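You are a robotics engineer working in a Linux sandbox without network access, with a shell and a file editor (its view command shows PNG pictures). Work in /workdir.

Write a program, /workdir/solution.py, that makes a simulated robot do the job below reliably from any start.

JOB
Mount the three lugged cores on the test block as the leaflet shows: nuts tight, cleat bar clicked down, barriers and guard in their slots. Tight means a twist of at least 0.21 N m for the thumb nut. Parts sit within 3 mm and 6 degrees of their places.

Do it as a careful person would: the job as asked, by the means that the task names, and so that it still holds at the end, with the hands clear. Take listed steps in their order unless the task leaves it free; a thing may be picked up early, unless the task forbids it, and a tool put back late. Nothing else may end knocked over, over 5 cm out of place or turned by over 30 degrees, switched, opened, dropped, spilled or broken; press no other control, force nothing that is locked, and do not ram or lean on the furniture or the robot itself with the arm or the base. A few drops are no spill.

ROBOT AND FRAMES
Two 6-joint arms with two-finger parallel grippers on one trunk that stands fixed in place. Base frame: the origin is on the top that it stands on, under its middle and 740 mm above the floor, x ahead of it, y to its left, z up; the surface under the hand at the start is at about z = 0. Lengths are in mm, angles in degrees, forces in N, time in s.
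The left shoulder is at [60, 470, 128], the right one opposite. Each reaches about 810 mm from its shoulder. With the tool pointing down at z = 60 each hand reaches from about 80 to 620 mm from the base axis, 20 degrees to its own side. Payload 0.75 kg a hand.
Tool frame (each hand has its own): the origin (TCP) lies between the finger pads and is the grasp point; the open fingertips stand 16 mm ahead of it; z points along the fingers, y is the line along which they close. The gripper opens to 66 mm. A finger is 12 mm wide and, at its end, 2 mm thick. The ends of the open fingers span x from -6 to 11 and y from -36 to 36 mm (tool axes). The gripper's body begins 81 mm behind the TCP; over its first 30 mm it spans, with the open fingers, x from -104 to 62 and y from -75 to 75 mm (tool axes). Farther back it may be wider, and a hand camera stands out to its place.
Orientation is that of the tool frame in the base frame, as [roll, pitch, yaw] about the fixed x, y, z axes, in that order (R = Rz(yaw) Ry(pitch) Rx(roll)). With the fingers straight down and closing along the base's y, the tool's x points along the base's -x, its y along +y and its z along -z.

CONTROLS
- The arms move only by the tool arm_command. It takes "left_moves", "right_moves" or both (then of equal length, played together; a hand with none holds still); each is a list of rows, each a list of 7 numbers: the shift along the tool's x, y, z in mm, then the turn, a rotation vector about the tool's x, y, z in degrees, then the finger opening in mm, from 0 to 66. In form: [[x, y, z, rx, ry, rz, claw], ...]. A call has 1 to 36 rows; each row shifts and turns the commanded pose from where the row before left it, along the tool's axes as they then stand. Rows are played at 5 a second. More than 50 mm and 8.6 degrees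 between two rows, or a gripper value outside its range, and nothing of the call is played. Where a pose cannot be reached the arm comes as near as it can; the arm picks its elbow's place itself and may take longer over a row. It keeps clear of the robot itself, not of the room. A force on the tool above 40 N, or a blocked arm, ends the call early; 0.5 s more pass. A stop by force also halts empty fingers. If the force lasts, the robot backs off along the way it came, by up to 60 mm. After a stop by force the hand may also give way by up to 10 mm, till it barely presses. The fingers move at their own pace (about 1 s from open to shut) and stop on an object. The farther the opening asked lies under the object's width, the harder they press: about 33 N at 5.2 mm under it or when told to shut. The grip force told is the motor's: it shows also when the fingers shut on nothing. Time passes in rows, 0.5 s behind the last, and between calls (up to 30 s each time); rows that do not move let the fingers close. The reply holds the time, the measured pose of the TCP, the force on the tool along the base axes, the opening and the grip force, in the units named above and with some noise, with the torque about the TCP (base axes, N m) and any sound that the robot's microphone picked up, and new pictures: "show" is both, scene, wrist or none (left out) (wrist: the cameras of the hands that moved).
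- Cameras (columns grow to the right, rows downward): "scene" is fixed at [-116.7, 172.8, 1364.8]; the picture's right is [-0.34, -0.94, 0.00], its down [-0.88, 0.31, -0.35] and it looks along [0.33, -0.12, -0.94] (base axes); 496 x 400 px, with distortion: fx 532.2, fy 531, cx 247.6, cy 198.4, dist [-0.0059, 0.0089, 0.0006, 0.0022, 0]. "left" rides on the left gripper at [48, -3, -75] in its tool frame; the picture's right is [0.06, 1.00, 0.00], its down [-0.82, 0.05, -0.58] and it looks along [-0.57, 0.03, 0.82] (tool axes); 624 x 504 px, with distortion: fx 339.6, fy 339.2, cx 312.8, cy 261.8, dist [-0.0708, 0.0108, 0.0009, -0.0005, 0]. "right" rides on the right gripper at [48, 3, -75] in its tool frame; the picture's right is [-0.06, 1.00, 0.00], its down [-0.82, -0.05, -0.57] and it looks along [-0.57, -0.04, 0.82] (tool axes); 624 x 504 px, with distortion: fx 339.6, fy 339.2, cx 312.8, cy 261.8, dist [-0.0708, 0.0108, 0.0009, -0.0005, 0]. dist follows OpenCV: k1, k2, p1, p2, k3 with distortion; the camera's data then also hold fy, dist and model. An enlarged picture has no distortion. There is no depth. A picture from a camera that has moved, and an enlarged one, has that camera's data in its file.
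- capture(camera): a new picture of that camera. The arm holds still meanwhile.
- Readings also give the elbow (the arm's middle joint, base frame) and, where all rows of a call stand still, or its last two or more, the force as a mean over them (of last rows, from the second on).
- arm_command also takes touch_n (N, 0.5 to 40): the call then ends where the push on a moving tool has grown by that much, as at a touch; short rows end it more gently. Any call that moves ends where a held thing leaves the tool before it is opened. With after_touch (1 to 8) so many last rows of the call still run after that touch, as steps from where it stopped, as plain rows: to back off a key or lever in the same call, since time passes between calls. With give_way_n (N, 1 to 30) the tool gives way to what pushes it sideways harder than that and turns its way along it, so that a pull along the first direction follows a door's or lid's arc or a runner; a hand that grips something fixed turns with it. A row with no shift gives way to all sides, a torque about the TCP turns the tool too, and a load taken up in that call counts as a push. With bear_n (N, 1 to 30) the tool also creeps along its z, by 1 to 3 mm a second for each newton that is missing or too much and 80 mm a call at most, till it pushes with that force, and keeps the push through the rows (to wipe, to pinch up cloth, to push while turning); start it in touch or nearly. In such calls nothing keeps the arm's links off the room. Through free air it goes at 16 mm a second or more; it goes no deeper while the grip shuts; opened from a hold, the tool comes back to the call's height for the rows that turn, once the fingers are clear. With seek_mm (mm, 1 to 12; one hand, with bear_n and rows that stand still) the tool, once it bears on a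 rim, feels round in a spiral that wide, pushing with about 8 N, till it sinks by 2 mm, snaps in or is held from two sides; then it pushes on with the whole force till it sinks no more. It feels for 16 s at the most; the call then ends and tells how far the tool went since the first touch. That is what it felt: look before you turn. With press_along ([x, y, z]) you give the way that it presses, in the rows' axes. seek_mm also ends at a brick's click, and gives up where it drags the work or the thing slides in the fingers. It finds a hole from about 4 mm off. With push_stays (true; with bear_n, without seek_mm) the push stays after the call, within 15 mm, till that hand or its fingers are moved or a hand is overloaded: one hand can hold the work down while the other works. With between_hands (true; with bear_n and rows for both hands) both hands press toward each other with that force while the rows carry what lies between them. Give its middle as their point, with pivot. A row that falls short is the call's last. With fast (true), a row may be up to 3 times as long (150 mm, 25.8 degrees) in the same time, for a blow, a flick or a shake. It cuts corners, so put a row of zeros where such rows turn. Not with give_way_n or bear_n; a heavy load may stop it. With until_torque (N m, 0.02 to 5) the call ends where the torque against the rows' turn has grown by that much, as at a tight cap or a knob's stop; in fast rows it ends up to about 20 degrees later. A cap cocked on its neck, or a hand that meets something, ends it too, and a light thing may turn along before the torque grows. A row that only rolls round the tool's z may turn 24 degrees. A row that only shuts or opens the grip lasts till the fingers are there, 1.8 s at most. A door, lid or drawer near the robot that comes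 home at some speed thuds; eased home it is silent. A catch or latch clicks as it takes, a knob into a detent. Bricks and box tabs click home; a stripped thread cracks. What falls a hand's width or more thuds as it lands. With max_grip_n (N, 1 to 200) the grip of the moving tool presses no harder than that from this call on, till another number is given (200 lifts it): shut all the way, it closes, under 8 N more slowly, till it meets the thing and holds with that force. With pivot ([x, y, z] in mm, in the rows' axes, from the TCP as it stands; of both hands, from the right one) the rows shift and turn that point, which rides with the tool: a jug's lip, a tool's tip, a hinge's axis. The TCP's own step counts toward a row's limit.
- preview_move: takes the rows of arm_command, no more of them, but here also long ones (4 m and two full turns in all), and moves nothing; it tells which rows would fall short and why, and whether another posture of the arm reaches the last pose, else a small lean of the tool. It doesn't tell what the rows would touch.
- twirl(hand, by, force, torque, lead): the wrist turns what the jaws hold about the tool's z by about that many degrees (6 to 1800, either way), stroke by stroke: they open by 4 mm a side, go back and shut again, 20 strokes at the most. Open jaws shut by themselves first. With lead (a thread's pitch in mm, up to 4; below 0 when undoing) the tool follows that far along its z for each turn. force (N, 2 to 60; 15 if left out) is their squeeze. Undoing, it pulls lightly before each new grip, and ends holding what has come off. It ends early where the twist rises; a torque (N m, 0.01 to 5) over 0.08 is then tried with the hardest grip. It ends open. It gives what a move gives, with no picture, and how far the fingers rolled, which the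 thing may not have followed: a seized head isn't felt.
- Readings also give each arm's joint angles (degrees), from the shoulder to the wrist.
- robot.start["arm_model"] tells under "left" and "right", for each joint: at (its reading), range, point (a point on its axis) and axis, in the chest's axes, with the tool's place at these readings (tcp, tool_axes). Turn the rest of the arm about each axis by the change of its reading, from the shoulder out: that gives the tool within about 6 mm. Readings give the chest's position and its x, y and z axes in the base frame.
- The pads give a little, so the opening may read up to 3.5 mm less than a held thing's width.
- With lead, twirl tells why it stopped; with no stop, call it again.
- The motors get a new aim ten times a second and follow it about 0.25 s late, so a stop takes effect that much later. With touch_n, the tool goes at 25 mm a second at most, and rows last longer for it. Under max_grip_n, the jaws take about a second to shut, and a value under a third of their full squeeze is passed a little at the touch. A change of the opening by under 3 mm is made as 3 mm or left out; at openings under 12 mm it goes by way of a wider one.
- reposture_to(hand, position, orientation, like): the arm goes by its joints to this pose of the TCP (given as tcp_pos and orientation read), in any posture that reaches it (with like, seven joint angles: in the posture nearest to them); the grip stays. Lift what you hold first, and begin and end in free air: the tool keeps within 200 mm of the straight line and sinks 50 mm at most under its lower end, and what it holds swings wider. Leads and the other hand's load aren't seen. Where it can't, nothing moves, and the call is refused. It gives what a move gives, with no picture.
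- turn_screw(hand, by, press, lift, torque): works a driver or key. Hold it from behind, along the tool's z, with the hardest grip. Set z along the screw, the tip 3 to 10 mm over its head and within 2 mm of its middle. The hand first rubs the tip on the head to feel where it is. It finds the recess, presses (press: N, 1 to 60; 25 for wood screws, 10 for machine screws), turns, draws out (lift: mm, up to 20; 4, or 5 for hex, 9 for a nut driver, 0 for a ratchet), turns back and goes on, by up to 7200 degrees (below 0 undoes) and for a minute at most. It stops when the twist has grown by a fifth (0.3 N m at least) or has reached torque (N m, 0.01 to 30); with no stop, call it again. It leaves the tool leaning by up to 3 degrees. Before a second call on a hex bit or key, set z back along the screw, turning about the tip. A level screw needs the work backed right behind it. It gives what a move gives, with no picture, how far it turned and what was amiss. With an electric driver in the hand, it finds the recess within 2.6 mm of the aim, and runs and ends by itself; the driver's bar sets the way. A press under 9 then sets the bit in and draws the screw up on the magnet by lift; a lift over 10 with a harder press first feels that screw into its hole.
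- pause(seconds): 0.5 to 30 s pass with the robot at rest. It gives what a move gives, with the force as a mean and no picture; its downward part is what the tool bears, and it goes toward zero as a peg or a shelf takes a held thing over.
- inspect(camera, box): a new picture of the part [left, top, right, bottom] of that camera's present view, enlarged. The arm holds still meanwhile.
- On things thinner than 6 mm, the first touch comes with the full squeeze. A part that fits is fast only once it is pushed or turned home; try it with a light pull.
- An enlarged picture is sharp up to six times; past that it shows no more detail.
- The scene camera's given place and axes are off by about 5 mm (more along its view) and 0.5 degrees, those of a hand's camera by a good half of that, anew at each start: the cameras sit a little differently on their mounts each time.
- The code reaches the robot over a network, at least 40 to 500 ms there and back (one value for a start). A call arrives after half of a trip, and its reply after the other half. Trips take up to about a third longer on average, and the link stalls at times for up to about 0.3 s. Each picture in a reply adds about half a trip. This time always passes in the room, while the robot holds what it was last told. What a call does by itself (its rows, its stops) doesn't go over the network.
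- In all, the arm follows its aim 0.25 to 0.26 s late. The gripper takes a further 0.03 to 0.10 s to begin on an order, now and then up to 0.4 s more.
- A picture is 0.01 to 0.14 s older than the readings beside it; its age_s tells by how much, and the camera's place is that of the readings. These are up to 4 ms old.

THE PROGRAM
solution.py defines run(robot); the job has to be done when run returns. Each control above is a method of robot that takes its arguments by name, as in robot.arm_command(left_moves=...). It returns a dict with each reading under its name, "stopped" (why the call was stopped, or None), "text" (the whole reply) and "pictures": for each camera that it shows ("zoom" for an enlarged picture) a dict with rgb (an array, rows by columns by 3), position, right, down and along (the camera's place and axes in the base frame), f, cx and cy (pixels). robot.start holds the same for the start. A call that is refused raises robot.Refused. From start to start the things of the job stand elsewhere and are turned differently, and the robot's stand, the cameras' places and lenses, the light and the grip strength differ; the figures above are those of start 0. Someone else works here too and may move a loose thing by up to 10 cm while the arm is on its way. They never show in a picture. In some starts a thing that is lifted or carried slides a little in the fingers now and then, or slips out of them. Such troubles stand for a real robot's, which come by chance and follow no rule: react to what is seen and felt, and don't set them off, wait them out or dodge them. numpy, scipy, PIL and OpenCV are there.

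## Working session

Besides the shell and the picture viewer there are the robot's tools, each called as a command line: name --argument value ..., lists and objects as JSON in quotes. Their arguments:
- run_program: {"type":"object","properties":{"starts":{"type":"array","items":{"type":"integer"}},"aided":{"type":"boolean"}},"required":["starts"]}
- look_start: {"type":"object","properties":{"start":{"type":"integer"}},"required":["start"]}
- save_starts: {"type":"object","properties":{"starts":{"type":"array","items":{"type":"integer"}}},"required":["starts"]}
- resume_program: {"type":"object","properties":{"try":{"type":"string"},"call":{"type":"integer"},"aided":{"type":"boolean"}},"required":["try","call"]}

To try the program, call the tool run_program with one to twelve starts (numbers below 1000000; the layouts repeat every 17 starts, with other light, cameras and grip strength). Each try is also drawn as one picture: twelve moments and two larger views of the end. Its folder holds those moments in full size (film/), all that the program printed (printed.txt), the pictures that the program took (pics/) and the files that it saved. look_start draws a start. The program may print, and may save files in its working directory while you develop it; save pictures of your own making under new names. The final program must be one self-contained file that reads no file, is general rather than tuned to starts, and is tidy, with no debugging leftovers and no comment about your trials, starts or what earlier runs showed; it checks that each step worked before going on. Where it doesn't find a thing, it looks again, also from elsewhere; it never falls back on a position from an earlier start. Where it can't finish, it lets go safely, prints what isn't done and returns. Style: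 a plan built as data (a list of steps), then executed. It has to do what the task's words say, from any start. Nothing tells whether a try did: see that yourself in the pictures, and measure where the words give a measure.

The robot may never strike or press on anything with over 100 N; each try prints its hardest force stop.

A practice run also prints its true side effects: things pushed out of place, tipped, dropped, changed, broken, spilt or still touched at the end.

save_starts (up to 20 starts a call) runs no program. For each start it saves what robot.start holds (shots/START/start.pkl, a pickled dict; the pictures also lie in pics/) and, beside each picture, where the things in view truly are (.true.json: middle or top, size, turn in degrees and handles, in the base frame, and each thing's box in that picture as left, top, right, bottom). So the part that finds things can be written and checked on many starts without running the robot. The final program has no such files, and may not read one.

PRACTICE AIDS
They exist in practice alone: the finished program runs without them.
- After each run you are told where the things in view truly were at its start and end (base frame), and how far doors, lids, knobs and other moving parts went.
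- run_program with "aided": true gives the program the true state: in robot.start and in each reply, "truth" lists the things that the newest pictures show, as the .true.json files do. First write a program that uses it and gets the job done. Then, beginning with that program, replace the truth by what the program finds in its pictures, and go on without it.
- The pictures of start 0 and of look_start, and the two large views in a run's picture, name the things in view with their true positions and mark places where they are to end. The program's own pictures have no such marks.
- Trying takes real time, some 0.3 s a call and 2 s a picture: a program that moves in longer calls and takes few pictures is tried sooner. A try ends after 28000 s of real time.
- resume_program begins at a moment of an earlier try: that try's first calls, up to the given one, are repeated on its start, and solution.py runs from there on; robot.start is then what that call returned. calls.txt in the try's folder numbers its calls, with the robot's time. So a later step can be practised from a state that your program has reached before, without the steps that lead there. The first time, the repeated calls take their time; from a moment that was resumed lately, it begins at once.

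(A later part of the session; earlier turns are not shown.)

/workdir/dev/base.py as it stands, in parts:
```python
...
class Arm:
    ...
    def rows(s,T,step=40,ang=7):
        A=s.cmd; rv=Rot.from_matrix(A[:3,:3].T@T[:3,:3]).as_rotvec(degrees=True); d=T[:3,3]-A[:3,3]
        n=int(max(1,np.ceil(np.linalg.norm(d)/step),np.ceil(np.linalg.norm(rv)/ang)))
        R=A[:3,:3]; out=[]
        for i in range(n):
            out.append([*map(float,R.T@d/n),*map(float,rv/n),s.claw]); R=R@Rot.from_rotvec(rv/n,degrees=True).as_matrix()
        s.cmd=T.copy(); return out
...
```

```bash
cd /workdir; d=$(ls -d runs/* | tail -1); cat $d/printed.txt
```

```text
dict_keys(['stopped', 'text', '5.78 times; it has an f, cx and cy of its own', 'truth', 'pictures'])
t 3.810811758041382
290 60 230 0 -20 [ 2.3  1.4 -0.1  1.1  0.4 -0.1] [53.8, 35.2, 0.0, 39.7, 17.7, 117.3, 60.3] None [-11.2, 15.2, -7.6]
290 60 180 0 0 [ 2.4  0.1 -8.   1.8  1.  -0.4] [60.5, 24.5, 0.0, 66.4, 0.0, 91.2, 60.0] None [8.1, -13.4, 2.9]
330 60 200 0 -10 [-0.1  1.1 -0.8  1.2  0.4  0.2] [53.4, 34.4, 0.0, 45.3, 8.1, 107.3, 55.7] None [-11.1, 14.5, -6.0]
270 60 200 180 -20 [ 1.5 -0.5 -6.6  1.8  0.7  0.3] [70.7, 16.4, 0.0, 76.9, -19.0, 82.3, -107.5] None [4.3, -12.4, 2.6]
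280 60 200 90 -20 [-1.  -1.7 -5.8  1.5  0.9 -0.6] [57.4, 10.8, 0.0, 84.6, 11.5, 69.8, 144.4] None [7.0, -10.1, 2.0]
280 60 200 -90 -20 [1.3 1.  0.5 0.9 0.7 0.5] [65.0, 39.7, 0.0, 37.5, -9.4, 121.9, -28.3] None [-7.4, 17.7, -6.2]
290 110 150 -30 -10 [-1.1 -1.  -4.5  1.8  1.  -0.7] [55.8, 22.3, 0.0, 75.8, 4.0, 93.1, 24.9] None [7.5, -11.6, 0.3]
290 20 150 30 -10 [ 0.7  4.2 -0.5  1.2  0.8 -0.4] [58.6, 31.4, 0.0, 60.0, 10.1, 90.4, 88.3] None [-6.9, 12.3, -3.4]
330 60 130 0 0 [-4.4 -1.7 -8.9  1.7  1.2 -0.1] [57.1, 29.5, 0.0, 67.9, 0.1, 84.6, 56.9] None [8.0, -13.0, -0.3]
260 60 130 0 0 [-0.6  0.9 -5.4  1.7  0.9 -0.4] [64.0, 22.1, 0.0, 79.4, 0.1, 80.5, 63.6] None [6.6, -11.7, 0.5]
230 60 180 0 15 [ 0.  -1.3 -4.8  1.5  1.  -0.3] [73.7, 15.0, 0.0, 81.4, -13.9, 81.2, 75.0] None [4.3, -13.0, 1.0]
260 160 160 -70 15 [-1.6 -0.8 -0.4  1.3  0.8  0. ] [55.5, -4.8, 0.0, 109.9, 4.1, 62.0, -16.0] None [4.8, -8.1, 0.9]
t 44.653324365615845
0 [301.  60. 140.] [300.6  63.4 140.4] [ 1.   0.6 -0. ] [59.4, 24.5, 0.0, 72.5, 0.0, 84.2, 59.3] [-6.3, 10.5, -1.8]
0 [302.  60. 140.] [300.7  63.2 140.1] [ 1.   0.6 -0. ] [59.4, 24.6, 0.0, 72.4, 0.0, 84.2, 59.3] [-6.6, 11.0, -2.6]
0 [303.  60. 140.] [300.9  62.7 140.6] [ 1.   0.6 -0. ] [59.4, 24.7, 0.0, 72.1, 0.0, 84.4, 59.3] [-5.7, 11.1, -3.2]
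0 [304.  60. 140.] [301.1  62.5 140.2] [ 1.   0.6 -0. ] [59.4, 24.8, 0.0, 72.0, 0.0, 84.4, 59.3] [-7.3, 10.2, -2.0]
0 [305.  60. 140.] [301.2  62.4 140.3] [ 1.   0.6 -0. ] [59.4, 24.8, 0.0, 72.0, 0.0, 84.4, 59.3] [-6.0, 10.4, -2.7]
0 [306.  60. 140.] [301.6  61.5 140.3] [ 1.   0.6 -0. ] [59.4, 25.0, 0.0, 71.6, 0.0, 84.6, 59.3] [-7.4, 10.4, -3.3]
0 [307.  60. 140.] [302.9  62.  139.9] [1.1 0.6 0.1] [59.2, 25.1, 0.0, 71.5, 0.0, 84.6, 59.2] [-6.3, 9.4, -2.6]
0 [308.  60. 140.] [303.9  61.5 140.3] [ 1.1  0.6 -0. ] [59.2, 25.3, 0.0, 71.1, 0.0, 84.8, 59.1] [-7.5, 10.7, -3.0]
0 [307.  60. 140.] [304.1  61.4 140.4] [ 1.1  0.6 -0. ] [59.1, 25.3, 0.0, 71.1, 0.0, 84.8, 59.1] [-5.1, 6.4, -2.0]
0 [306.  60. 140.] [304.1  61.4 140.4] [ 1.1  0.6 -0. ] [59.1, 25.4, 0.0, 71.1, 0.0, 84.8, 59.1] [-2.1, 2.5, -0.9]
0 [305.  60. 140.] [304.3  60.7 140.2] [ 0.9  0.6 -0. ] [59.1, 25.4, 0.0, 71.1, 0.0, 84.6, 59.1] [0.9, -1.6, 2.2]
0 [304.  60. 140.] [304.4  60.9 139.4] [ 0.9  0.6 -0. ] [59.1, 25.4, 0.0, 71.2, 0.0, 84.5, 59.1] [2.9, -4.5, 3.0]
0 [303.  60. 140.] [303.9  61.3 138.8] [ 1.   0.6 -0. ] [59.1, 25.4, 0.0, 71.4, 0.0, 84.5, 59.1] [4.4, -5.4, 2.8]
0 [302.  60. 140.] [303.8  61.3 138.7] [1.  0.6 0.1] [59.1, 25.4, 0.0, 71.4, 0.0, 84.5, 59.2] [5.2, -5.3, 2.3]
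0 [301.  60. 140.] [303.2  61.6 137.8] [1.1 0.7 0.1] [59.2, 25.4, 0.0, 71.6, 0.1, 84.4, 59.3] [4.9, -7.6, 2.5]
0 [300.  60. 140.] [302.7  62.  136.5] [1.3 0.8 0.2] [59.3, 25.4, 0.0, 71.8, 0.1, 84.4, 59.3] [6.8, -8.6, 2.6]
0 [299.  60. 140.] [301.9  62.3 135.3] [1.4 0.8 0.1] [59.3, 25.3, 0.0, 72.0, 0.1, 84.2, 59.4] [6.0, -9.3, 1.2]
0 [298.  60. 140.] [300.3  61.5 135.3] [1.4 0.8 0.1] [59.5, 25.3, 0.0, 72.1, 0.1, 84.2, 59.6] [6.6, -9.5, 1.2]
0 [297.  60. 140.] [299.7  61.8 134.4] [1.5 0.9 0.1] [59.6, 25.3, 0.0, 72.3, 0.1, 84.1, 59.6] [7.4, -10.1, 1.6]
0 [296.  60. 140.] [299.1  62.1 133.5] [1.6 0.9 0.1] [59.6, 25.3, 0.0, 72.5, 0.1, 84.0, 59.7] [7.8, -11.5, 0.8]
0 [297.  60. 140.] [298.9  62.1 133.5] [1.6 0.9 0.1] [59.6, 25.3, 0.0, 72.5, 0.1, 84.0, 59.7] [7.3, -10.7, 0.8]
0 [298.  60. 140.] [298.8  62.1 133.6] [1.5 0.9 0.1] [59.6, 25.2, 0.0, 72.6, 0.1, 84.0, 59.7] [2.9, -3.0, -2.7]
0 [299.  60. 140.] [298.7  62.3 133.8] [1.6 1.  0.1] [59.6, 25.2, 0.0, 72.5, 0.1, 84.1, 59.7] [0.9, 0.0, -4.0]
0 [300.  60. 140.] [298.6  62.4 134. ] [1.6 1.  0.1] [59.6, 25.2, 0.0, 72.5, 0.1, 84.2, 59.7] [-1.7, 3.1, -3.3]
1 [300.  61. 140.] [298.8  62.4 134.2] [1.6 1.  0.1] [59.6, 25.2, 0.0, 72.5, 0.1, 84.2, 59.7] [2.8, -4.2, -0.5]
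1 [300.  62. 140.] [299.   62.  134.2] [1.5 0.9 0.1] [59.6, 25.2, 0.0, 72.5, 0.1, 84.0, 59.7] [5.4, -10.9, 1.0]
1 [300.  63. 140.] [299.   62.1 134.3] [1.5 0.9 0.1] [59.6, 25.2, 0.0, 72.6, 0.1, 84.0, 59.7] [6.6, -11.1, 0.4]
1 [300.  64. 140.] [298.2  63.4 132.2] [1.7 1.  0.1] [59.6, 25.1, 0.0, 73.0, 0.1, 83.9, 59.7] [6.5, -13.5, 1.7]
1 [300.  65. 140.] [297.7  64.6 132.3] [1.7 1.  0.1] [59.6, 24.9, 0.0, 73.4, 0.1, 83.7, 59.6] [6.4, -13.4, 1.1]
1 [300.  66. 140.] [297.2  65.  132.7] [1.7 1.  0.1] [59.6, 24.7, 0.0, 73.7, 0.1, 83.6, 59.6] [6.7, -13.5, 1.2]
1 [300.  67. 140.] [297.6  66.2 133. ] [1.7 1.  0.1] [59.5, 24.5, 0.0, 73.9, 0.1, 83.6, 59.5] [6.4, -12.5, 0.6]
1 [300.  68. 140.] [297.1  66.9 133.2] [1.7 1.  0.1] [59.5, 24.3, 0.0, 74.1, 0.1, 83.5, 59.5] [6.7, -12.8, 1.7]
1 [300.  67. 140.] [297.1  67.1 133.3] [1.7 1.  0.1] [59.5, 24.3, 0.0, 74.2, 0.1, 83.6, 59.5] [1.8, -4.2, -2.7]
1 [300.  66. 140.] [297.   67.4 133.5] [1.8 1.1 0.1] [59.5, 24.3, 0.0, 74.1, 0.1, 83.7, 59.5] [-1.2, 0.1, -3.0]
1 [300.  65. 140.] [297.1  67.4 133.7] [1.7 1.1 0.1] [59.4, 24.3, 0.0, 74.1, 0.1, 83.7, 59.4] [-1.7, 2.2, -3.4]
1 [300.  64. 140.] [297.5  66.9 134.5] [1.6 1.  0.1] [59.4, 24.3, 0.0, 74.0, 0.1, 83.7, 59.4] [-2.7, 5.3, -3.9]
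1 [300.  63. 140.] [298.1  66.4 135.6] [1.5 0.9 0.1] [59.4, 24.3, 0.0, 73.8, 0.1, 83.7, 59.4] [-3.8, 6.5, -4.0]
1 [300.  62. 140.] [298.6  65.4 137.4] [1.2 0.8 0.1] [59.4, 24.3, 0.0, 73.3, 0.1, 83.9, 59.4] [-4.9, 9.3, -2.2]
1 [300.  61. 140.] [299.1  64.8 139.5] [1.1 0.7 0.1] [59.4, 24.3, 0.0, 73.0, 0.1, 84.1, 59.4] [-6.0, 11.0, -3.2]
1 [300.  60. 140.] [299.6  63.5 139.9] [1.  0.6 0.1] [59.4, 24.4, 0.0, 72.6, 0.1, 84.1, 59.4] [-6.1, 11.2, -3.0]
1 [300.  59. 140.] [300.1  63.  140.4] [1.  0.6 0.1] [59.5, 24.5, 0.0, 72.3, 0.1, 84.3, 59.4] [-6.3, 11.5, -2.9]
1 [300.  58. 140.] [300.3  62.1 140.3] [1.  0.6 0.1] [59.5, 24.7, 0.0, 72.1, 0.1, 84.3, 59.5] [-5.2, 10.7, -3.3]
1 [300.  57. 140.] [300.3  61.9 140.7] [1.  0.6 0.1] [59.5, 24.8, 0.0, 71.9, 0.1, 84.5, 59.6] [-5.8, 11.5, -1.9]
1 [300.  56. 140.] [300.4  60.9 139.9] [1.  0.7 0.1] [59.5, 25.0, 0.0, 71.7, 0.1, 84.5, 59.6] [-5.1, 12.2, -3.5]
1 [300.  57. 140.] [300.4  60.8 139.9] [1.  0.6 0.1] [59.5, 25.0, 0.0, 71.7, 0.1, 84.5, 59.6] [-3.0, 6.7, -1.6]
1 [300.  58. 140.] [300.3  60.7 140. ] [1.  0.6 0.1] [59.6, 25.0, 0.0, 71.6, 0.1, 84.5, 59.6] [-1.6, 3.8, -1.0]
1 [300.  59. 140.] [300.3  60.7 139.9] [1.  0.6 0.1] [59.6, 25.0, 0.0, 71.6, 0.1, 84.5, 59.6] [-0.3, -0.6, 0.8]
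1 [300.  60. 140.] [300.3  60.7 139.5] [1.  0.6 0.1] [59.6, 25.0, 0.0, 71.7, 0.1, 84.4, 59.6] [4.0, -6.3, 2.4]
2 [300.  60. 141.] [300.2  60.7 139.4] [1.  0.6 0.1] [59.6, 25.0, 0.0, 71.8, 0.1, 84.4, 59.6] [3.9, -5.3, 1.8]
2 [300.  60. 142.] [300.1  61.  139.3] [1.  0.7 0.1] [59.6, 25.0, 0.0, 71.8, 0.1, 84.5, 59.6] [2.1, -3.0, 0.1]
2 [300.  60. 143.] [299.8  61.4 139.4] [1.2 0.8 0.1] [59.6, 25.0, 0.0, 71.8, 0.1, 84.6, 59.6] [2.0, -2.3, -0.6]
2 [300.  60. 144.] [299.6  62.  139.5] [1.4 0.9 0.1] [59.6, 25.0, 0.0, 71.8, 0.1, 84.9, 59.6] [-0.8, 0.8, -2.6]
2 [300.  60. 145.] [298.9  62.7 139.8] [1.6 1.  0.1] [59.6, 25.0, 0.0, 71.7, 0.1, 85.1, 59.6] [-1.1, 3.1, -2.1]
2 [300.  60. 146.] [298.6  63.  140. ] [1.7 1.1 0.1] [59.6, 25.0, 0.0, 71.7, 0.1, 85.3, 59.6] [-1.9, 3.3, -4.4]
2 [300.  60. 147.] [298.7  62.8 141.5] [1.6 1.  0.1] [59.6, 25.0, 0.0, 71.4, 0.1, 85.5, 59.6] [-3.2, 5.5, -3.9]
2 [300.  60. 148.] [298.7  62.7 141.7] [1.6 1.  0.1] [59.6, 25.0, 0.0, 71.4, 0.1, 85.6, 59.6] [-0.7, 1.5, -3.5]
2 [300.  60. 147.] [298.8  62.7 141.9] [1.6 1.  0.1] [59.6, 25.0, 0.0, 71.4, 0.1, 85.6, 59.6] [-0.2, 0.2, -1.5]
2 [300.  60. 146.] [299.   62.4 142. ] [1.5 1.  0.1] [59.6, 25.0, 0.0, 71.4, 0.1, 85.5, 59.6] [0.7, -2.0, -0.1]
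2 [300.  60. 145.] [299.4  62.1 142.1] [1.4 0.9 0.1] [59.6, 25.0, 0.0, 71.4, 0.1, 85.4, 59.6] [1.2, -1.2, -0.6]
2 [300.  60. 144.] [299.6  61.6 142.1] [1.3 0.8 0.1] [59.6, 25.0, 0.0, 71.4, 0.1, 85.2, 59.6] [2.2, -3.3, 1.0]
2 [300.  60. 143.] [299.9  60.7 142.3] [1.1 0.7 0.1] [59.6, 25.0, 0.0, 71.4, 0.1, 85.0, 59.6] [4.7, -6.8, 2.2]
2 [300.  60. 142.] [299.8  60.9 141. ] [1.1 0.7 0.1] [59.6, 25.0, 0.0, 71.6, 0.1, 84.7, 59.6] [4.4, -7.0, 1.8]
2 [300.  60. 141.] [300.   60.6 140.8] [1.  0.7 0.1] [59.6, 24.9, 0.0, 71.6, 0.1, 84.6, 59.6] [2.3, -3.5, 2.0]
2 [300.  60. 140.] [300.1  60.8 139.6] [0.9 0.6 0.1] [59.6, 24.9, 0.0, 71.9, 0.1, 84.3, 59.6] [3.3, -6.1, 3.1]
2 [300.  60. 139.] [299.9  60.6 138.9] [0.9 0.6 0.1] [59.6, 24.9, 0.0, 72.0, 0.1, 84.1, 59.6] [3.6, -5.2, 2.5]
2 [300.  60. 138.] [300.   60.7 138.1] [0.9 0.6 0.1] [59.6, 24.9, 0.0, 72.2, 0.1, 84.0, 59.6] [3.7, -5.9, 2.2]
2 [300.  60. 137.] [300.   60.7 137.6] [0.9 0.6 0.1] [59.6, 24.9, 0.0, 72.3, 0.1, 83.9, 59.6] [3.3, -5.0, 2.6]
2 [300.  60. 136.] [300.1  60.9 136.4] [0.8 0.6 0.1] [59.6, 24.9, 0.0, 72.5, 0.1, 83.6, 59.6] [3.2, -4.8, 2.4]
2 [300.  60. 137.] [300.1  60.9 136.2] [0.9 0.6 0.1] [59.6, 24.9, 0.0, 72.5, 0.1, 83.6, 59.6] [2.4, -3.0, 0.5]
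2 [300.  60. 138.] [299.8  61.3 136.1] [1.  0.6 0.1] [59.6, 24.9, 0.0, 72.5, 0.1, 83.7, 59.6] [1.5, -1.9, 0.1]
2 [300.  60. 139.] [299.1  61.9 136.4] [1.1 0.8 0.1] [59.6, 24.9, 0.0, 72.5, 0.1, 83.9, 59.6] [-0.9, 3.4, -1.3]
2 [300.  60. 140.] [298.8  62.4 136.5] [1.3 0.8 0.1] [59.6, 24.9, 0.0, 72.5, 0.1, 84.1, 59.6] [-2.2, 4.7, -2.3]
time_s: 151.1
left_tcp_pos: [298.8, 62.4, 136.5]
left_orientation: [178.7, -0.8, -179.9]
left_ft_force: [-2.2, 4.7, -2.3]
left_torque: [-0.11, -0.07, -0.03]
left_grip_width: 65.9
left_gripper_force: 0.1
left_joint angles: [59.6, 24.9, 0.0, 72.5, 0.1, 84.1, 59.6]
left_elbow: [151.2, 314.0, 375.0]
right_tcp_pos: [259.8, -381.7, 263.7]
right_orientation: [-180.0, -0.4, -179.6]
right_ft_force: [0.3, 0.8, 0.0]
right_torque: [0.01, 0.02, 0.0]
right_grip_width: 65.9
right_gripper_force: 0.0
right_joint angles: [23.6, -25.9, 0.0, 108.4, 0.2, 97.9, 23.2]
right_elbow: [-11.1, -501.0, 424.0]
left joints allow a turn about the tool's z of: [230.0, -110.0]
chest position: [-0.2, 0.0, 128.2]
chest axes: [[1.0, 0.0, 0.0], [0.0, 1.0, 0.0], [0.0, 0.0, 1.0]]
t 79.0184383392334
```

```bash
cd /workdir; cp runs/005_start1/log.pkl dev/log5.pkl; python3 -c "
import cv2, numpy as np,pickle
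L=pickle.load(open('dev/log5.pkl','rb'))
ims=[l['pic']['rgb'][:,:,::-1] for l in L[5::3]]
ims=[cv2.resize(i,None,fx=.66,fy=.66,interpolation=cv2.INTER_AREA) for i in ims]
cv2.imwrite('v/a.png',np.vstack([np.hstack(ims[r*4:r*4+4]) for r in range(3)]))
"
```

```text
(no output)
```

View /workdir/v/a.png

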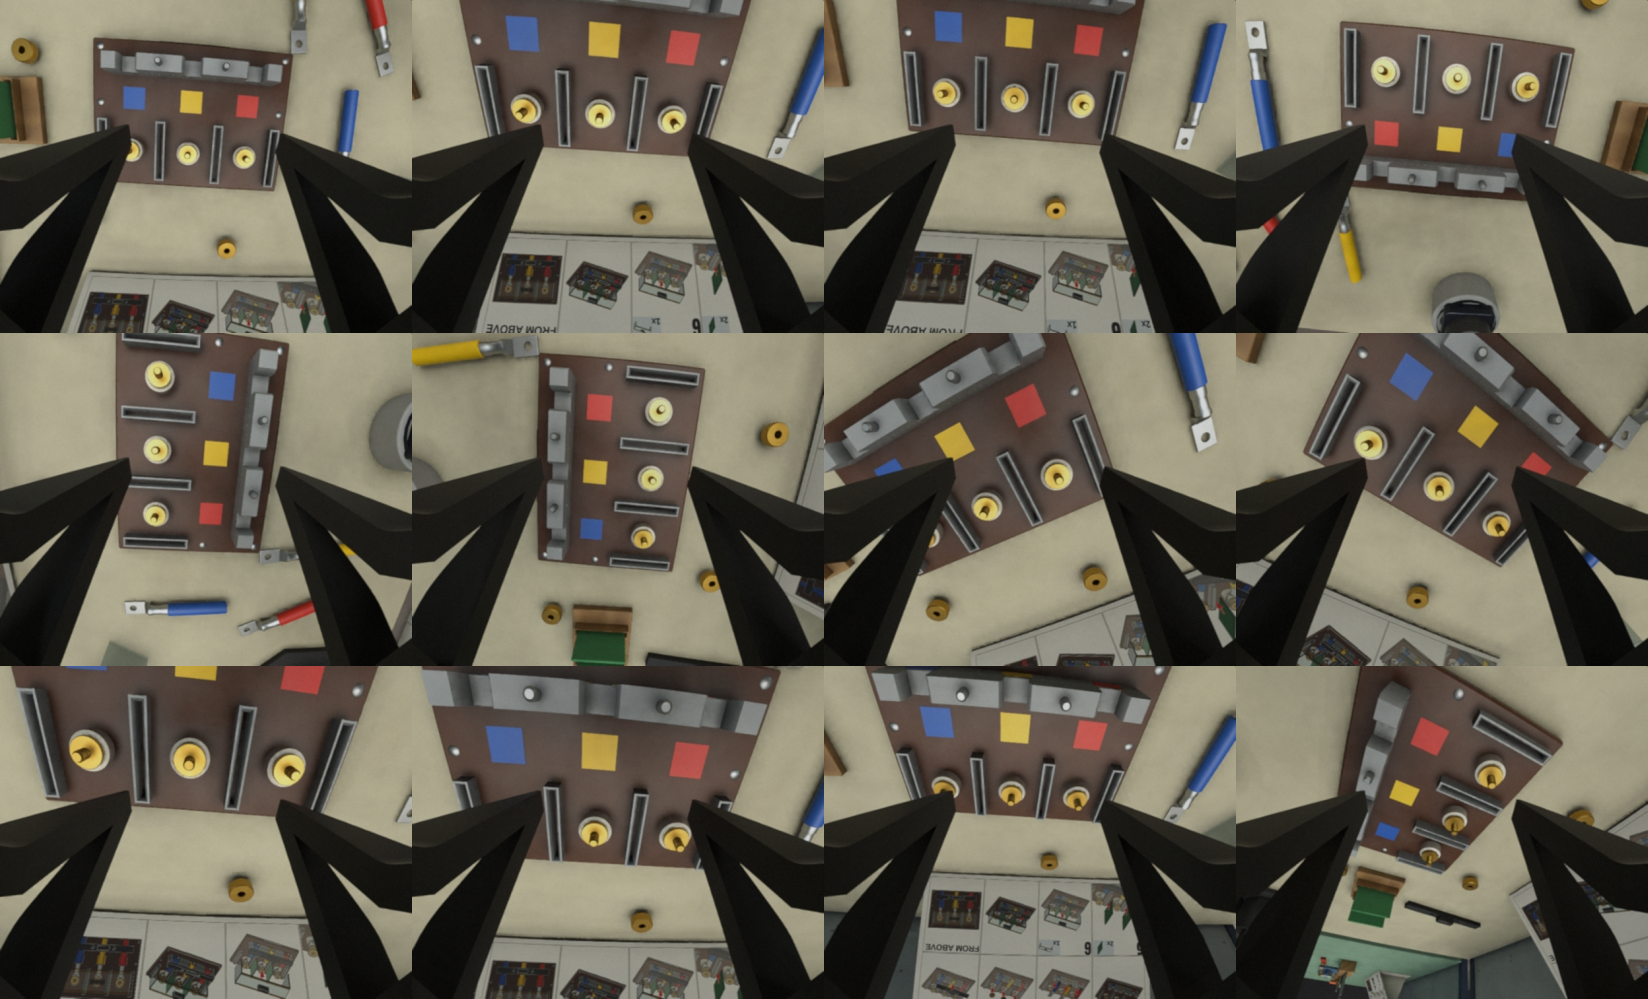

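```bash
cd /workdir; cat > dev/vis.py <<'EOF'
import numpy as np, cv2, pickle, json, glob
from scipy.spatial.transform import Rotation as Rot
np.set_printoptions(precision=2,suppress=True,linewidth=170)
def camT(p):
    T=np.eye(4); R=np.array([p['right'],p['down'],p['along']],float).T; u,s,vt=np.linalg.svd(R); T[:3,:3]=u@vt; T[:3,3]=p['position']; return T
def inv(T):
    I=np.eye(4); I[:3,:3]=T[:3,:3].T; I[:3,3]=-T[:3,:3].T@T[:3,3]; return I
def app(T,P): return np.asarray(P,float)@T[:3,:3].T+T[:3,3]
def proj(p,Pc):
    x=Pc[...,0]/Pc[...,2]; y=Pc[...,1]/Pc[...,2]
    if 'dist' in p:
        k1,k2,p1,p2,k3=p['dist']; r2=x*x+y*y; g=1+r2*(k1+r2*(k2+r2*k3))
        x,y=x*g+2*p1*x*y+p2*(r2+2*x*x), y*g+p1*(r2+2*y*y)+2*p2*x*y
    return np.stack([p['f']*x+p['cx'],p.get('fy',p['f'])*y+p['cy']],-1)
def ray(p,uv):
    K=np.array([[p['f'],0,p['cx']],[0,p.get('fy',p['f']),p['cy']],[0,0,1]])
    n=cv2.undistortPoints(np.asarray(uv,float).reshape(-1,1,2),K,np.asarray(p.get('dist',np.zeros(5)),float)).reshape(-1,2)
    return np.c_[n,np.ones(len(n))]
def rectify(p,Tc,xr,yr,z,s):
    xs=np.arange(xr[0],xr[1],1/s); ys=np.arange(yr[1],yr[0],-1/s)
    X,Y=np.meshgrid(xs,ys); uv=proj(p,app(inv(Tc),np.stack([X,Y,np.full_like(X,z)],-1))).astype(np.float32)
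    return cv2.remap(np.ascontiguousarray(p['rgb'][:,:,::-1]),uv[...,0],uv[...,1],cv2.INTER_CUBIC)
def grid(im,xr,yr,s,step=10):
    im=im.copy()
    for x in range(int(np.ceil(xr[0]/step)*step),int(xr[1]),step):
        u=int(round((x-xr[0])*s)); cv2.line(im,(u,0),(u,8),(0,0,255)); cv2.putText(im,str(x),(u-10,20),0,.33,(0,0,255))
        for y in range(int(np.ceil(yr[0]/step)*step),int(yr[1]),step): cv2.circle(im,(u,int(round((yr[1]-y)*s))),1,(0,255,0),-1)
    for y in range(int(np.ceil(yr[0]/step)*step),int(yr[1]),step):
        v=int(round((yr[1]-y)*s)); cv2.line(im,(0,v),(8,v),(0,0,255)); cv2.putText(im,str(y),(10,v+4),0,.33,(0,0,255))
    return im
def se3(v):
    T=np.eye(4); T[:3,:3]=Rot.from_rotvec(v[3:]).as_matrix(); T[:3,3]=v[:3]; return T
def flat(x,y,z,yaw):
    return se3(np.array([x,y,z,0,0,np.radians(yaw)]))
def vec(T): return np.r_[T[:3,3],Rot.from_matrix(T[:3,:3]).as_rotvec(degrees=True)]
EOF
cd dev; python3 -c "
from vis import *
L=pickle.load(open('log5.pkl','rb'))
p=L[0]['pic']
B=flat(280,55,0,-89)
xr,yr=(-150,150),(-110,110)
im=rectify(p,inv(B)@camT(p),xr,yr,12,4.5)
cv2.imwrite('../v/a.png',grid(im,xr,yr,4.5))
"
```

```text
(no output)
```

View /workdir/v/a.png

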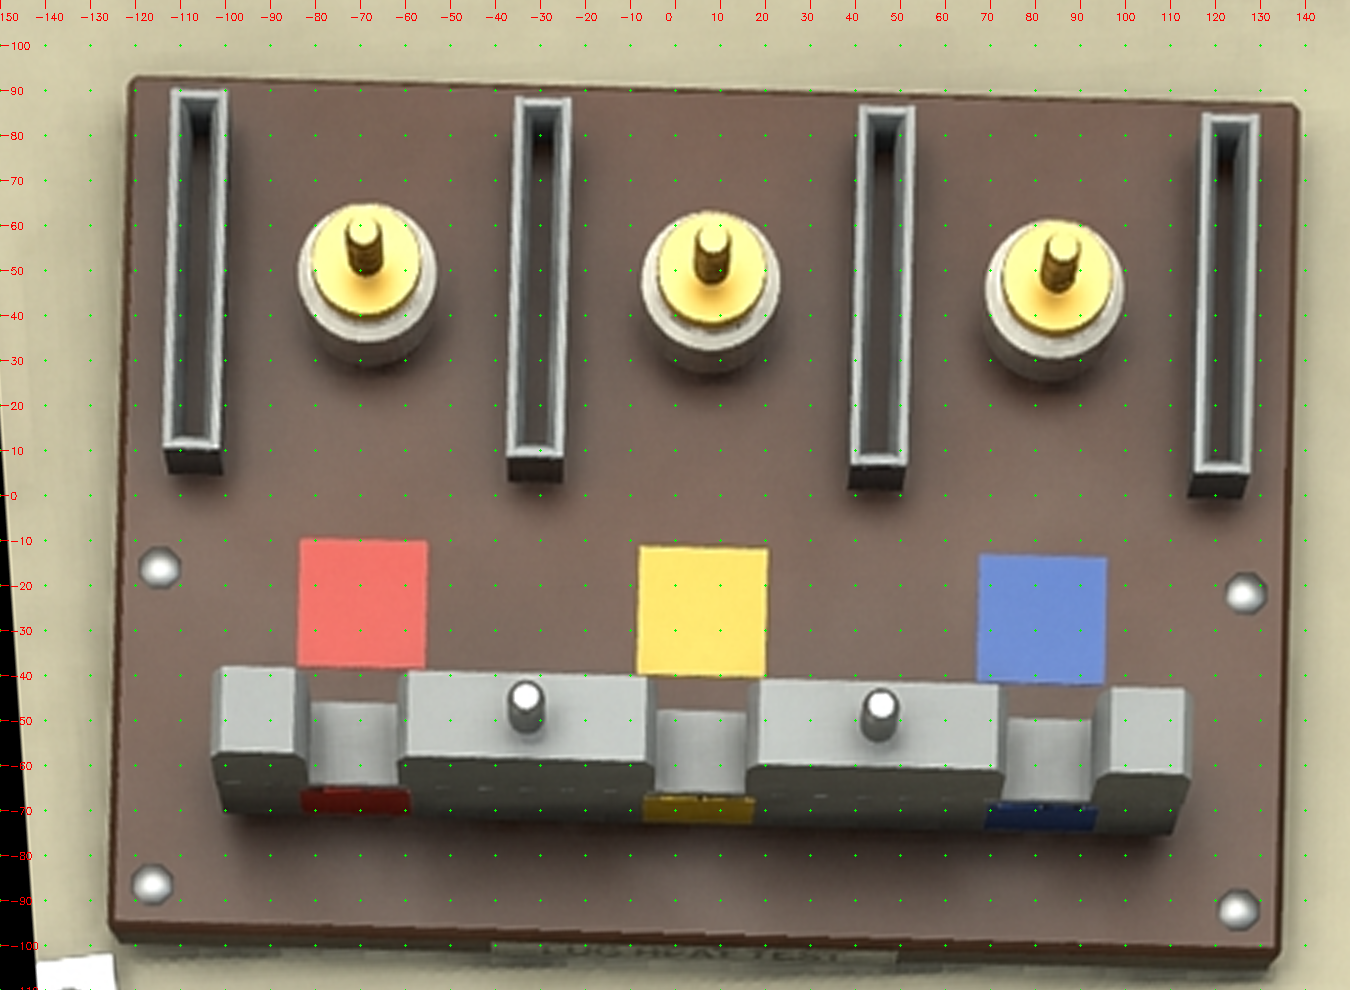

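```bash
cd /workdir; python3 -c "
import cv2, numpy as np,pickle
L=pickle.load(open('dev/log5.pkl','rb'))
ims=[L[5+3*i+j]['pic']['rgb'][:500,:620,::-1] for i,j in ((8,1),(9,1),(11,1),(11,2))]
cv2.imwrite('v/a.png',np.vstack([np.hstack(ims[r*2:r*2+2]) for r in range(2)]))
"
```

```text
(no output)
```

View /workdir/v/a.png

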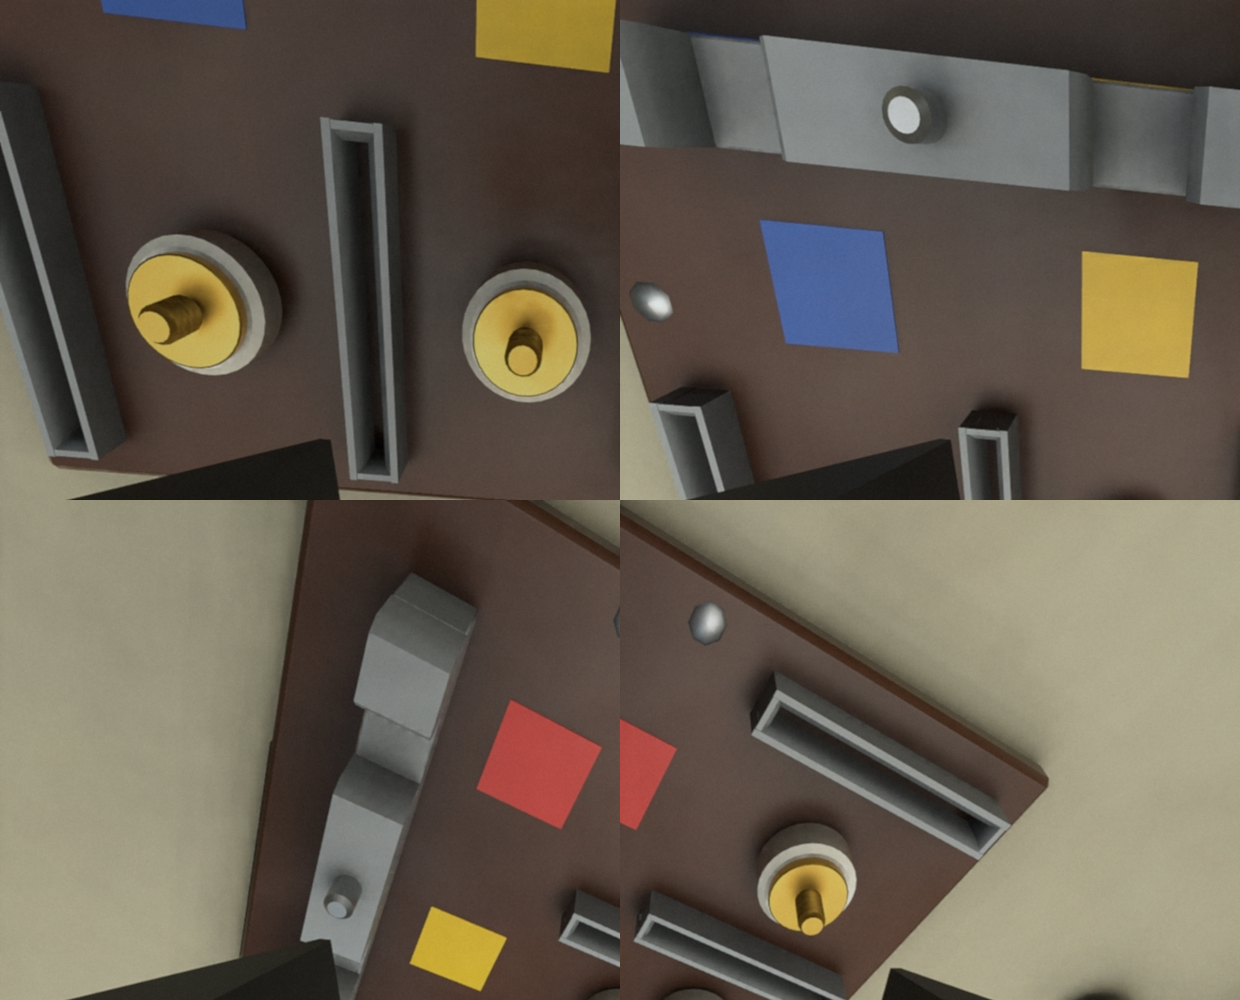

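```bash
cd /workdir/dev; cat > edge.py <<'EOF'
from vis import *
X,Y,Z=np.eye(3)
BRIGHT=np.array([1.,1,1]); DARK=-BRIGHT; ANY=np.zeros(3)
def unit(v):
    v=np.asarray(v,float); return v/np.maximum(np.linalg.norm(v,axis=-1,keepdims=True),1e-9)
class Shape:
    def __init__(s): s.rows=[]; s.boxes=[]; s.cyls=[]; s.tags=[]; s.tag=''
    def _add(s,P,t,o,c,face,hid,rho=0.,w=1.):
        n=len(P); b=lambda v:np.broadcast_to(np.asarray(v,float),(n,3))
        s.rows.append(np.c_[P,b(t),b(o),b(unit(c)),b(face),b(hid),np.full(n,rho),np.full(n,w)]); s.tags+= [s.tag]*n
    def line(s,a,b,out,c,n,face=Z,hid=ANY,w=1.):
        a=np.asarray(a,float); b=np.asarray(b,float); k=(np.arange(n)[:,None]+1)/(n+1)
        s._add(a+k*(b-a),unit(b-a),out,c,face,hid,0,w)
    def rect(s,x,y,z,hx,hy,c,nx,ny,sil=False,w=1.):
        for g in (-1,1):
            if nx: s.line((x-hx,y+g*hy,z),(x+hx,y+g*hy,z),g*Y,c,nx,hid=g*Y*sil,w=w)
            if ny: s.line((x+g*hx,y-hy,z),(x+g*hx,y+hy,z),g*X,c,ny,hid=g*X*sil,w=w)
    def ring(s,x,y,z,r,c,n,sil=0,face=Z,w=1.):
        a=(np.arange(n)+.5)*2*np.pi/n; o=np.c_[np.cos(a),np.sin(a),0*a]
        s._add(np.array([x,y,z])+r*o,np.cross(Z,o),o,c,face,o*sil,0,w)
    def tube(s,a,b,r,c,n,w=1.):
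        a=np.asarray(a,float); b=np.asarray(b,float); k=(np.arange(n)[:,None]+1)/(n+1)
        for g in (-1,1): s._add(a+k*(b-a),g*unit(b-a),ANY,c,ANY,ANY,r,w)
    def box(s,lo,hi): s.boxes.append((lo,hi))
    def done(s):
        A=np.vstack(s.rows); s.P,s.t,s.o,s.c,s.face,s.hid=(A[:,3*i:3*i+3] for i in range(6)); s.rho=A[:,18]; s.w=A[:,19]; s.tags=np.array(s.tags)
        s.B=np.array(s.boxes,float).reshape(-1,2,3); return s
    def points(s,eye):
        d=s.P-eye; n=unit(np.cross(s.t,d)); dp=d-s.t*np.sum(d*s.t,1,keepdims=True); D=np.linalg.norm(dp,axis=1,keepdims=True)
        k=np.clip(s.rho[:,None]/D,0,.9); m=n*np.sqrt(1-k*k)-dp/D*k
        tube=(s.rho>0)[:,None]
        P=s.P+s.rho[:,None]*m; o=np.where(tube,m,s.o); v=unit(eye-P)
        ok=((np.sum(v*s.face,1)>.12)|~s.face.any(1))&((np.sum(v*s.hid,1)<0)|~s.hid.any(1))
        return P,o,ok
    def blocks(s,eye,P,grow=0.,skip=1.):
        if not len(s.B): return np.zeros(len(P),bool)
        d=eye-P; L=np.linalg.norm(d,axis=1,keepdims=True); d=d/L; d=np.where(abs(d)<1e-9,1e-9,d)
        a=(s.B[:,None,0]-grow-P)/d; b=(s.B[:,None,1]+grow-P)/d
        t0=np.minimum(a,b).max(2); t1=np.maximum(a,b).min(2)
        return ((t1>np.maximum(t0,skip))&(t0<L[:,0])).any(0)
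def image(p):
    if 'im' not in p: p['im']=p['rgb'].astype(np.float32)
    return p['im']
def sample(shape,p,T,mask=None,others=()):
    """T: object in camera"""
    eye=inv(T)[:3,3]; P,o,ok=shape.points(eye)
    ok&=~shape.blocks(eye,P,-.3,1.5)
    Pc=app(T,P); ok&=(Pc[:,2]>10)&(np.hypot(Pc[:,0],Pc[:,1])<1.5*Pc[:,2]); Pc[:,2]=np.maximum(Pc[:,2],10)
    for sh,To in others:
        I=inv(To); ok&=~sh.blocks(I[:3,3],app(I,Pc),1.,1.)
    uv=proj(p,Pc); t=unit(proj(p,Pc+.1*shape.t@T[:3,:3].T)-uv); n=t[:,::-1]*[1,-1]
    n*=np.sign(np.sum(n*(proj(p,Pc+.1*o@T[:3,:3].T)-uv),1))[:,None]
    H,W=p['rgb'].shape[:2]; ok&=(uv[:,0]>3)&(uv[:,0]<W-4)&(uv[:,1]>3)&(uv[:,1]<H-4)
    idx=np.flatnonzero(ok)
    if mask is not None: idx=idx[~mask[uv[idx,1].astype(int),uv[idx,0].astype(int)]]
    return idx,P[idx],uv[idx],n[idx]
def search(p,uv,n,c,reach,thr=.05):
    s=np.arange(-reach-1.5,reach+1.51,.5); t=n[:,::-1]*[1,-1]; im=image(p); pr=0
    for k in (-1,0,1):
        g=(uv[:,None]+s[None,:,None]*n[:,None]+k*t[:,None]).astype(np.float32)
        pr=pr+cv2.remap(im,g[...,0],g[...,1],cv2.INTER_LINEAR,borderMode=cv2.BORDER_REPLICATE)/3
    d=pr[:,:-4]-pr[:,4:]; s=s[2:-2]
    sc=np.where(c.any(1)[:,None],np.sum(d*c[:,None],2),np.linalg.norm(d,axis=2))
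    lvl=np.linalg.norm(pr[:,:-4]+pr[:,4:],axis=2)/2+60
    peak=np.zeros_like(sc,bool); peak[:,1:-1]=(sc[:,1:-1]>=sc[:,:-2])&(sc[:,1:-1]>sc[:,2:])
    q=sc/lvl; val=np.where(peak&(q>thr),np.sqrt(np.maximum(q,0))*np.exp(-.5*(s/reach)**2),0)
    j=np.clip(val.argmax(1),1,len(s)-2); i=np.arange(len(uv)); a,b,e=sc[i,j-1],sc[i,j],sc[i,j+1]
    off=s[j]+.5*np.clip(.5*(a-e)/np.minimum(a-2*b+e,-1e-6),-1,1)
    return off,np.where(val[i,j]>0,q[i,j],0)
def jac(p,T,P,n):
    Pc=app(T,P); u0=proj(p,Pc); G=np.stack([np.sum((proj(p,Pc+.01*e)-u0)*n,1)/.01 for e in np.eye(3)],1)@T[:3,:3]
    return np.c_[G,np.cross(P,G)]
def logse(T): return np.r_[T[:3,3],Rot.from_matrix(T[:3,:3]).as_rotvec()]
def fit(shape,p,T0,info,reaches=(8,5,3,2,2),mask=None,others=(),T=None):
    T=T0.copy() if T is None else T.copy()
    for reach in reaches:
        idx,P,uv,n=sample(shape,p,T,mask,others)
        if len(idx)<6: return T,0,0,None,9
        off,q=search(p,uv,n,shape.c[idx],reach); tgt=uv+off[:,None]*n; w0=np.minimum(q/.15,1)*shape.w[idx]
        for k in np.geomspace(reach*1.5,max(reach/3,1.),4):
            r=np.sum((tgt-proj(p,app(T,P)))*n,1); w=w0*np.maximum(1-(r/k)**2,0)**2/max(.5,k/3)**2
            J=jac(p,T,P,n); H=J.T@(J*w[:,None])
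            T=T@se3(np.linalg.solve(H+info,J.T@(w*r)-info@logse(inv(T0)@T)))
    good=(q>0)&(abs(r)<1)
    return T,int(good.sum()),len(idx),H,float(np.sqrt(np.mean(r[good]**2))) if good.any() else 9
def draw(shape,p,T,mask=None,others=(),s=2,im=None,reach=2):
    if im is None: im=cv2.resize(np.ascontiguousarray(p['rgb'][:,:,::-1]),None,fx=s,fy=s,interpolation=cv2.INTER_CUBIC)
    idx,P,uv,n=sample(shape,p,T,mask,others)
    if not len(idx): return im
    off,q=search(p,uv,n,shape.c[idx],reach)
    for u,o,k in zip(uv,off,q): cv2.circle(im,tuple(np.round(((u+.5)*s-.5)*16).astype(int)),16,(0,255,0) if k>0 and abs(o)<1 else (255,0,255),-1,cv2.LINE_AA,4)
    return im
def prior(t,r):
    return np.diag(1/np.r_[np.broadcast_to(t,3),np.radians(np.broadcast_to(r,3))]**2)
EOF
cat > ba1.py <<'EOF'
from edge import *
G0=dict(zt=12,px=130,py=95,pz=10.5,cy=-22,ch=14,sy=45,sw=6,sl=39,sz=28,iw=4.2,il=37,ty=45,dr=12,dz=36,tr=2.8,tz=54,ay=-60,ah=9,az=50,ny=-60,nx=37.5,nr=2.8,nz=60,a1=12,a2=63,a3=87,a4=105,a0=0)
RED,YEL,BLU=(120,15,17),(130,120,0),(-20,20,92)
def block(g):
    globals().update(g); s=Shape()
    s.tag='plate'; s.rect(0,0,pz,px,py,DARK,24,18,sil=True)
    for x,c in zip((-75,0,75),(RED,YEL,BLU)):
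        s.tag='patch'; s.rect(x,cy,zt,ch,ch,c,7,7)
        s.tag='disc'; s.ring(x,ty,dz,dr,(1,.5,-1.5),24)
        s.tag='tip'; s.ring(x,ty,tz,tr,BRIGHT,10)
        s.box((x-3.5,ty-3.5,0),(x+3.5,ty+3.5,tz-2))
    for x in (-112.5,-37.5,37.5,112.5):
        s.tag='rim'; s.rect(x,sy,sz,sw,sl,BRIGHT,2,14)
        s.tag='in'; s.rect(x,sy,sz,iw,il,DARK,2,14)
    for k in (-1,1):
        s.tag='pin'; s.ring(k*nx,ny,nz,nr,BRIGHT,12)
        s.tag='sad'; s.rect(k*(a1+a2)/2,ay,az,(a2-a1)/2,ah,BRIGHT,12,4); s.rect(k*(a3+a4)/2,ay,az,(a4-a3)/2,ah,BRIGHT,4,4)
    s.box((-105,ay-9,0),(105,ay+9,az-1))
    return s.done()
def fingers(p):
    g=cv2.blur(p['rgb'].astype(np.float32).max(2),(3,3))<38
    g=cv2.morphologyEx(g.astype(np.uint8),cv2.MORPH_OPEN,np.ones((11,11)))
    return cv2.dilate(g,np.ones((13,13)))>0
def blobs(p):
    im=cv2.blur(p['rgb'].astype(np.float32),(3,3)); r,g,b=im.transpose(2,0,1)
    out=[]
    for m in ((r>1.9*g)&(r>90),(r>2*b)&(g>1.8*b)&(r>120),(b>1.5*r)&(b>70)):
        n,lab,st,c=cv2.connectedComponentsWithStats(m.astype(np.uint8)); out.append(c[1:][st[1:,4]>150])
    return out
def coarse(shape,p,T,rng=48):
    idx,P,uv,n=sample(shape,p,T); im=cv2.GaussianBlur(image(p),(0,0),2.5); gx=cv2.Sobel(im,-1,1,0); gy=cv2.Sobel(im,-1,0,1)
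    best=(-1,None); c=shape.c[idx]; H,W=im.shape[:2]
    for rz in np.radians(np.arange(-6,6.1,1.5)):
      for rx in np.radians(np.arange(-8,8.1,.8)):
        for ry in np.radians(np.arange(-8,8.1,.8)):
            T2=se3(np.r_[0,0,0,rx,ry,rz])@T; u=np.round(proj(p,app(T2,P))).astype(int); a=np.clip(u[:,0],0,W-1); b=np.clip(u[:,1],0,H-1)
            v=-np.sum((gx[b,a]*n[:,:1]+gy[b,a]*n[:,1:])*c,1); v=np.clip(v,-60,60).sum()
            if v>best[0]: best=(v,T2)
    return best[1]
if __name__=='__main__':
    L=pickle.load(open('log5.pkl','rb')); g=dict(G0); sh=block(g)
    B=flat(280,55,0,-89)@flat(6.5,-3.5,0,-1.3)
    Ts=[]
    for i,l in enumerate(L):
        p=l['pic']; l['mask']=fingers(p); T0=inv(camT(p))@B
        if l['tag']=='scene': T,a,b,H,e=fit(sh,p,T0,prior(3,.3),(10,8,5,3,3))
        elif 'dist' in p:
            T,a,b,H,e=fit(sh,p,coarse(sh,p,T0),prior(10,3),(12,10,8,6,5,4,3,2),l['mask']); print(i,a,b,round(e,2),vec(inv(T0)@T))
        else: T=Ts[-1]
        Ts.append(T)
    pickle.dump(Ts,open('Ts.pkl','wb'))
    ims=[draw(sh,L[i]['pic'],Ts[i],L[i]['mask'],s=1) for i in (5,8,14,17,23,29)]
    cv2.imwrite('../v/a.png',np.vstack([np.hstack(ims[:3]),np.hstack(ims[3:])]))
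EOF
time python3 ba1.py
```

```text
5 488 542 0.47 [ 0.63  3.9  -3.85  1.51  0.4  -0.91]
8 363 465 0.49 [-0.78  3.66 -2.82  1.55  0.72 -1.71]
11 420 483 0.51 [-1.77  3.8  -4.    1.1   0.65 -1.17]
14 484 590 0.48 [-4.25  3.69  0.13  1.77  1.65 -1.7 ]
17 483 581 0.49 [-3.81  7.13 -2.88  2.49  0.97 -1.55]
20 534 636 0.5 [-1.32 -0.02 -1.97  0.96  1.07 -1.13]
23 353 441 0.44 [-1.03 -0.01 -2.73  0.74  0.48 -1.72]
26 410 546 0.47 [-1.03  4.82 -3.38  1.51  0.44 -1.59]
29 297 412 0.43 [-2.25  2.39 -4.59  1.95  0.73 -1.86]
32 320 452 0.54 [ 0.81  2.39 -0.92  1.28  0.58 -1.99]
35 382 526 0.53 [ 2.48  3.86  0.91  1.53  0.71 -1.96]
38 352 543 0.52 [-2.47 -2.07 -2.98  0.85  1.33 -1.94]
real	0m14.216s
user	0m13.937s
sys	0m0.305s
```

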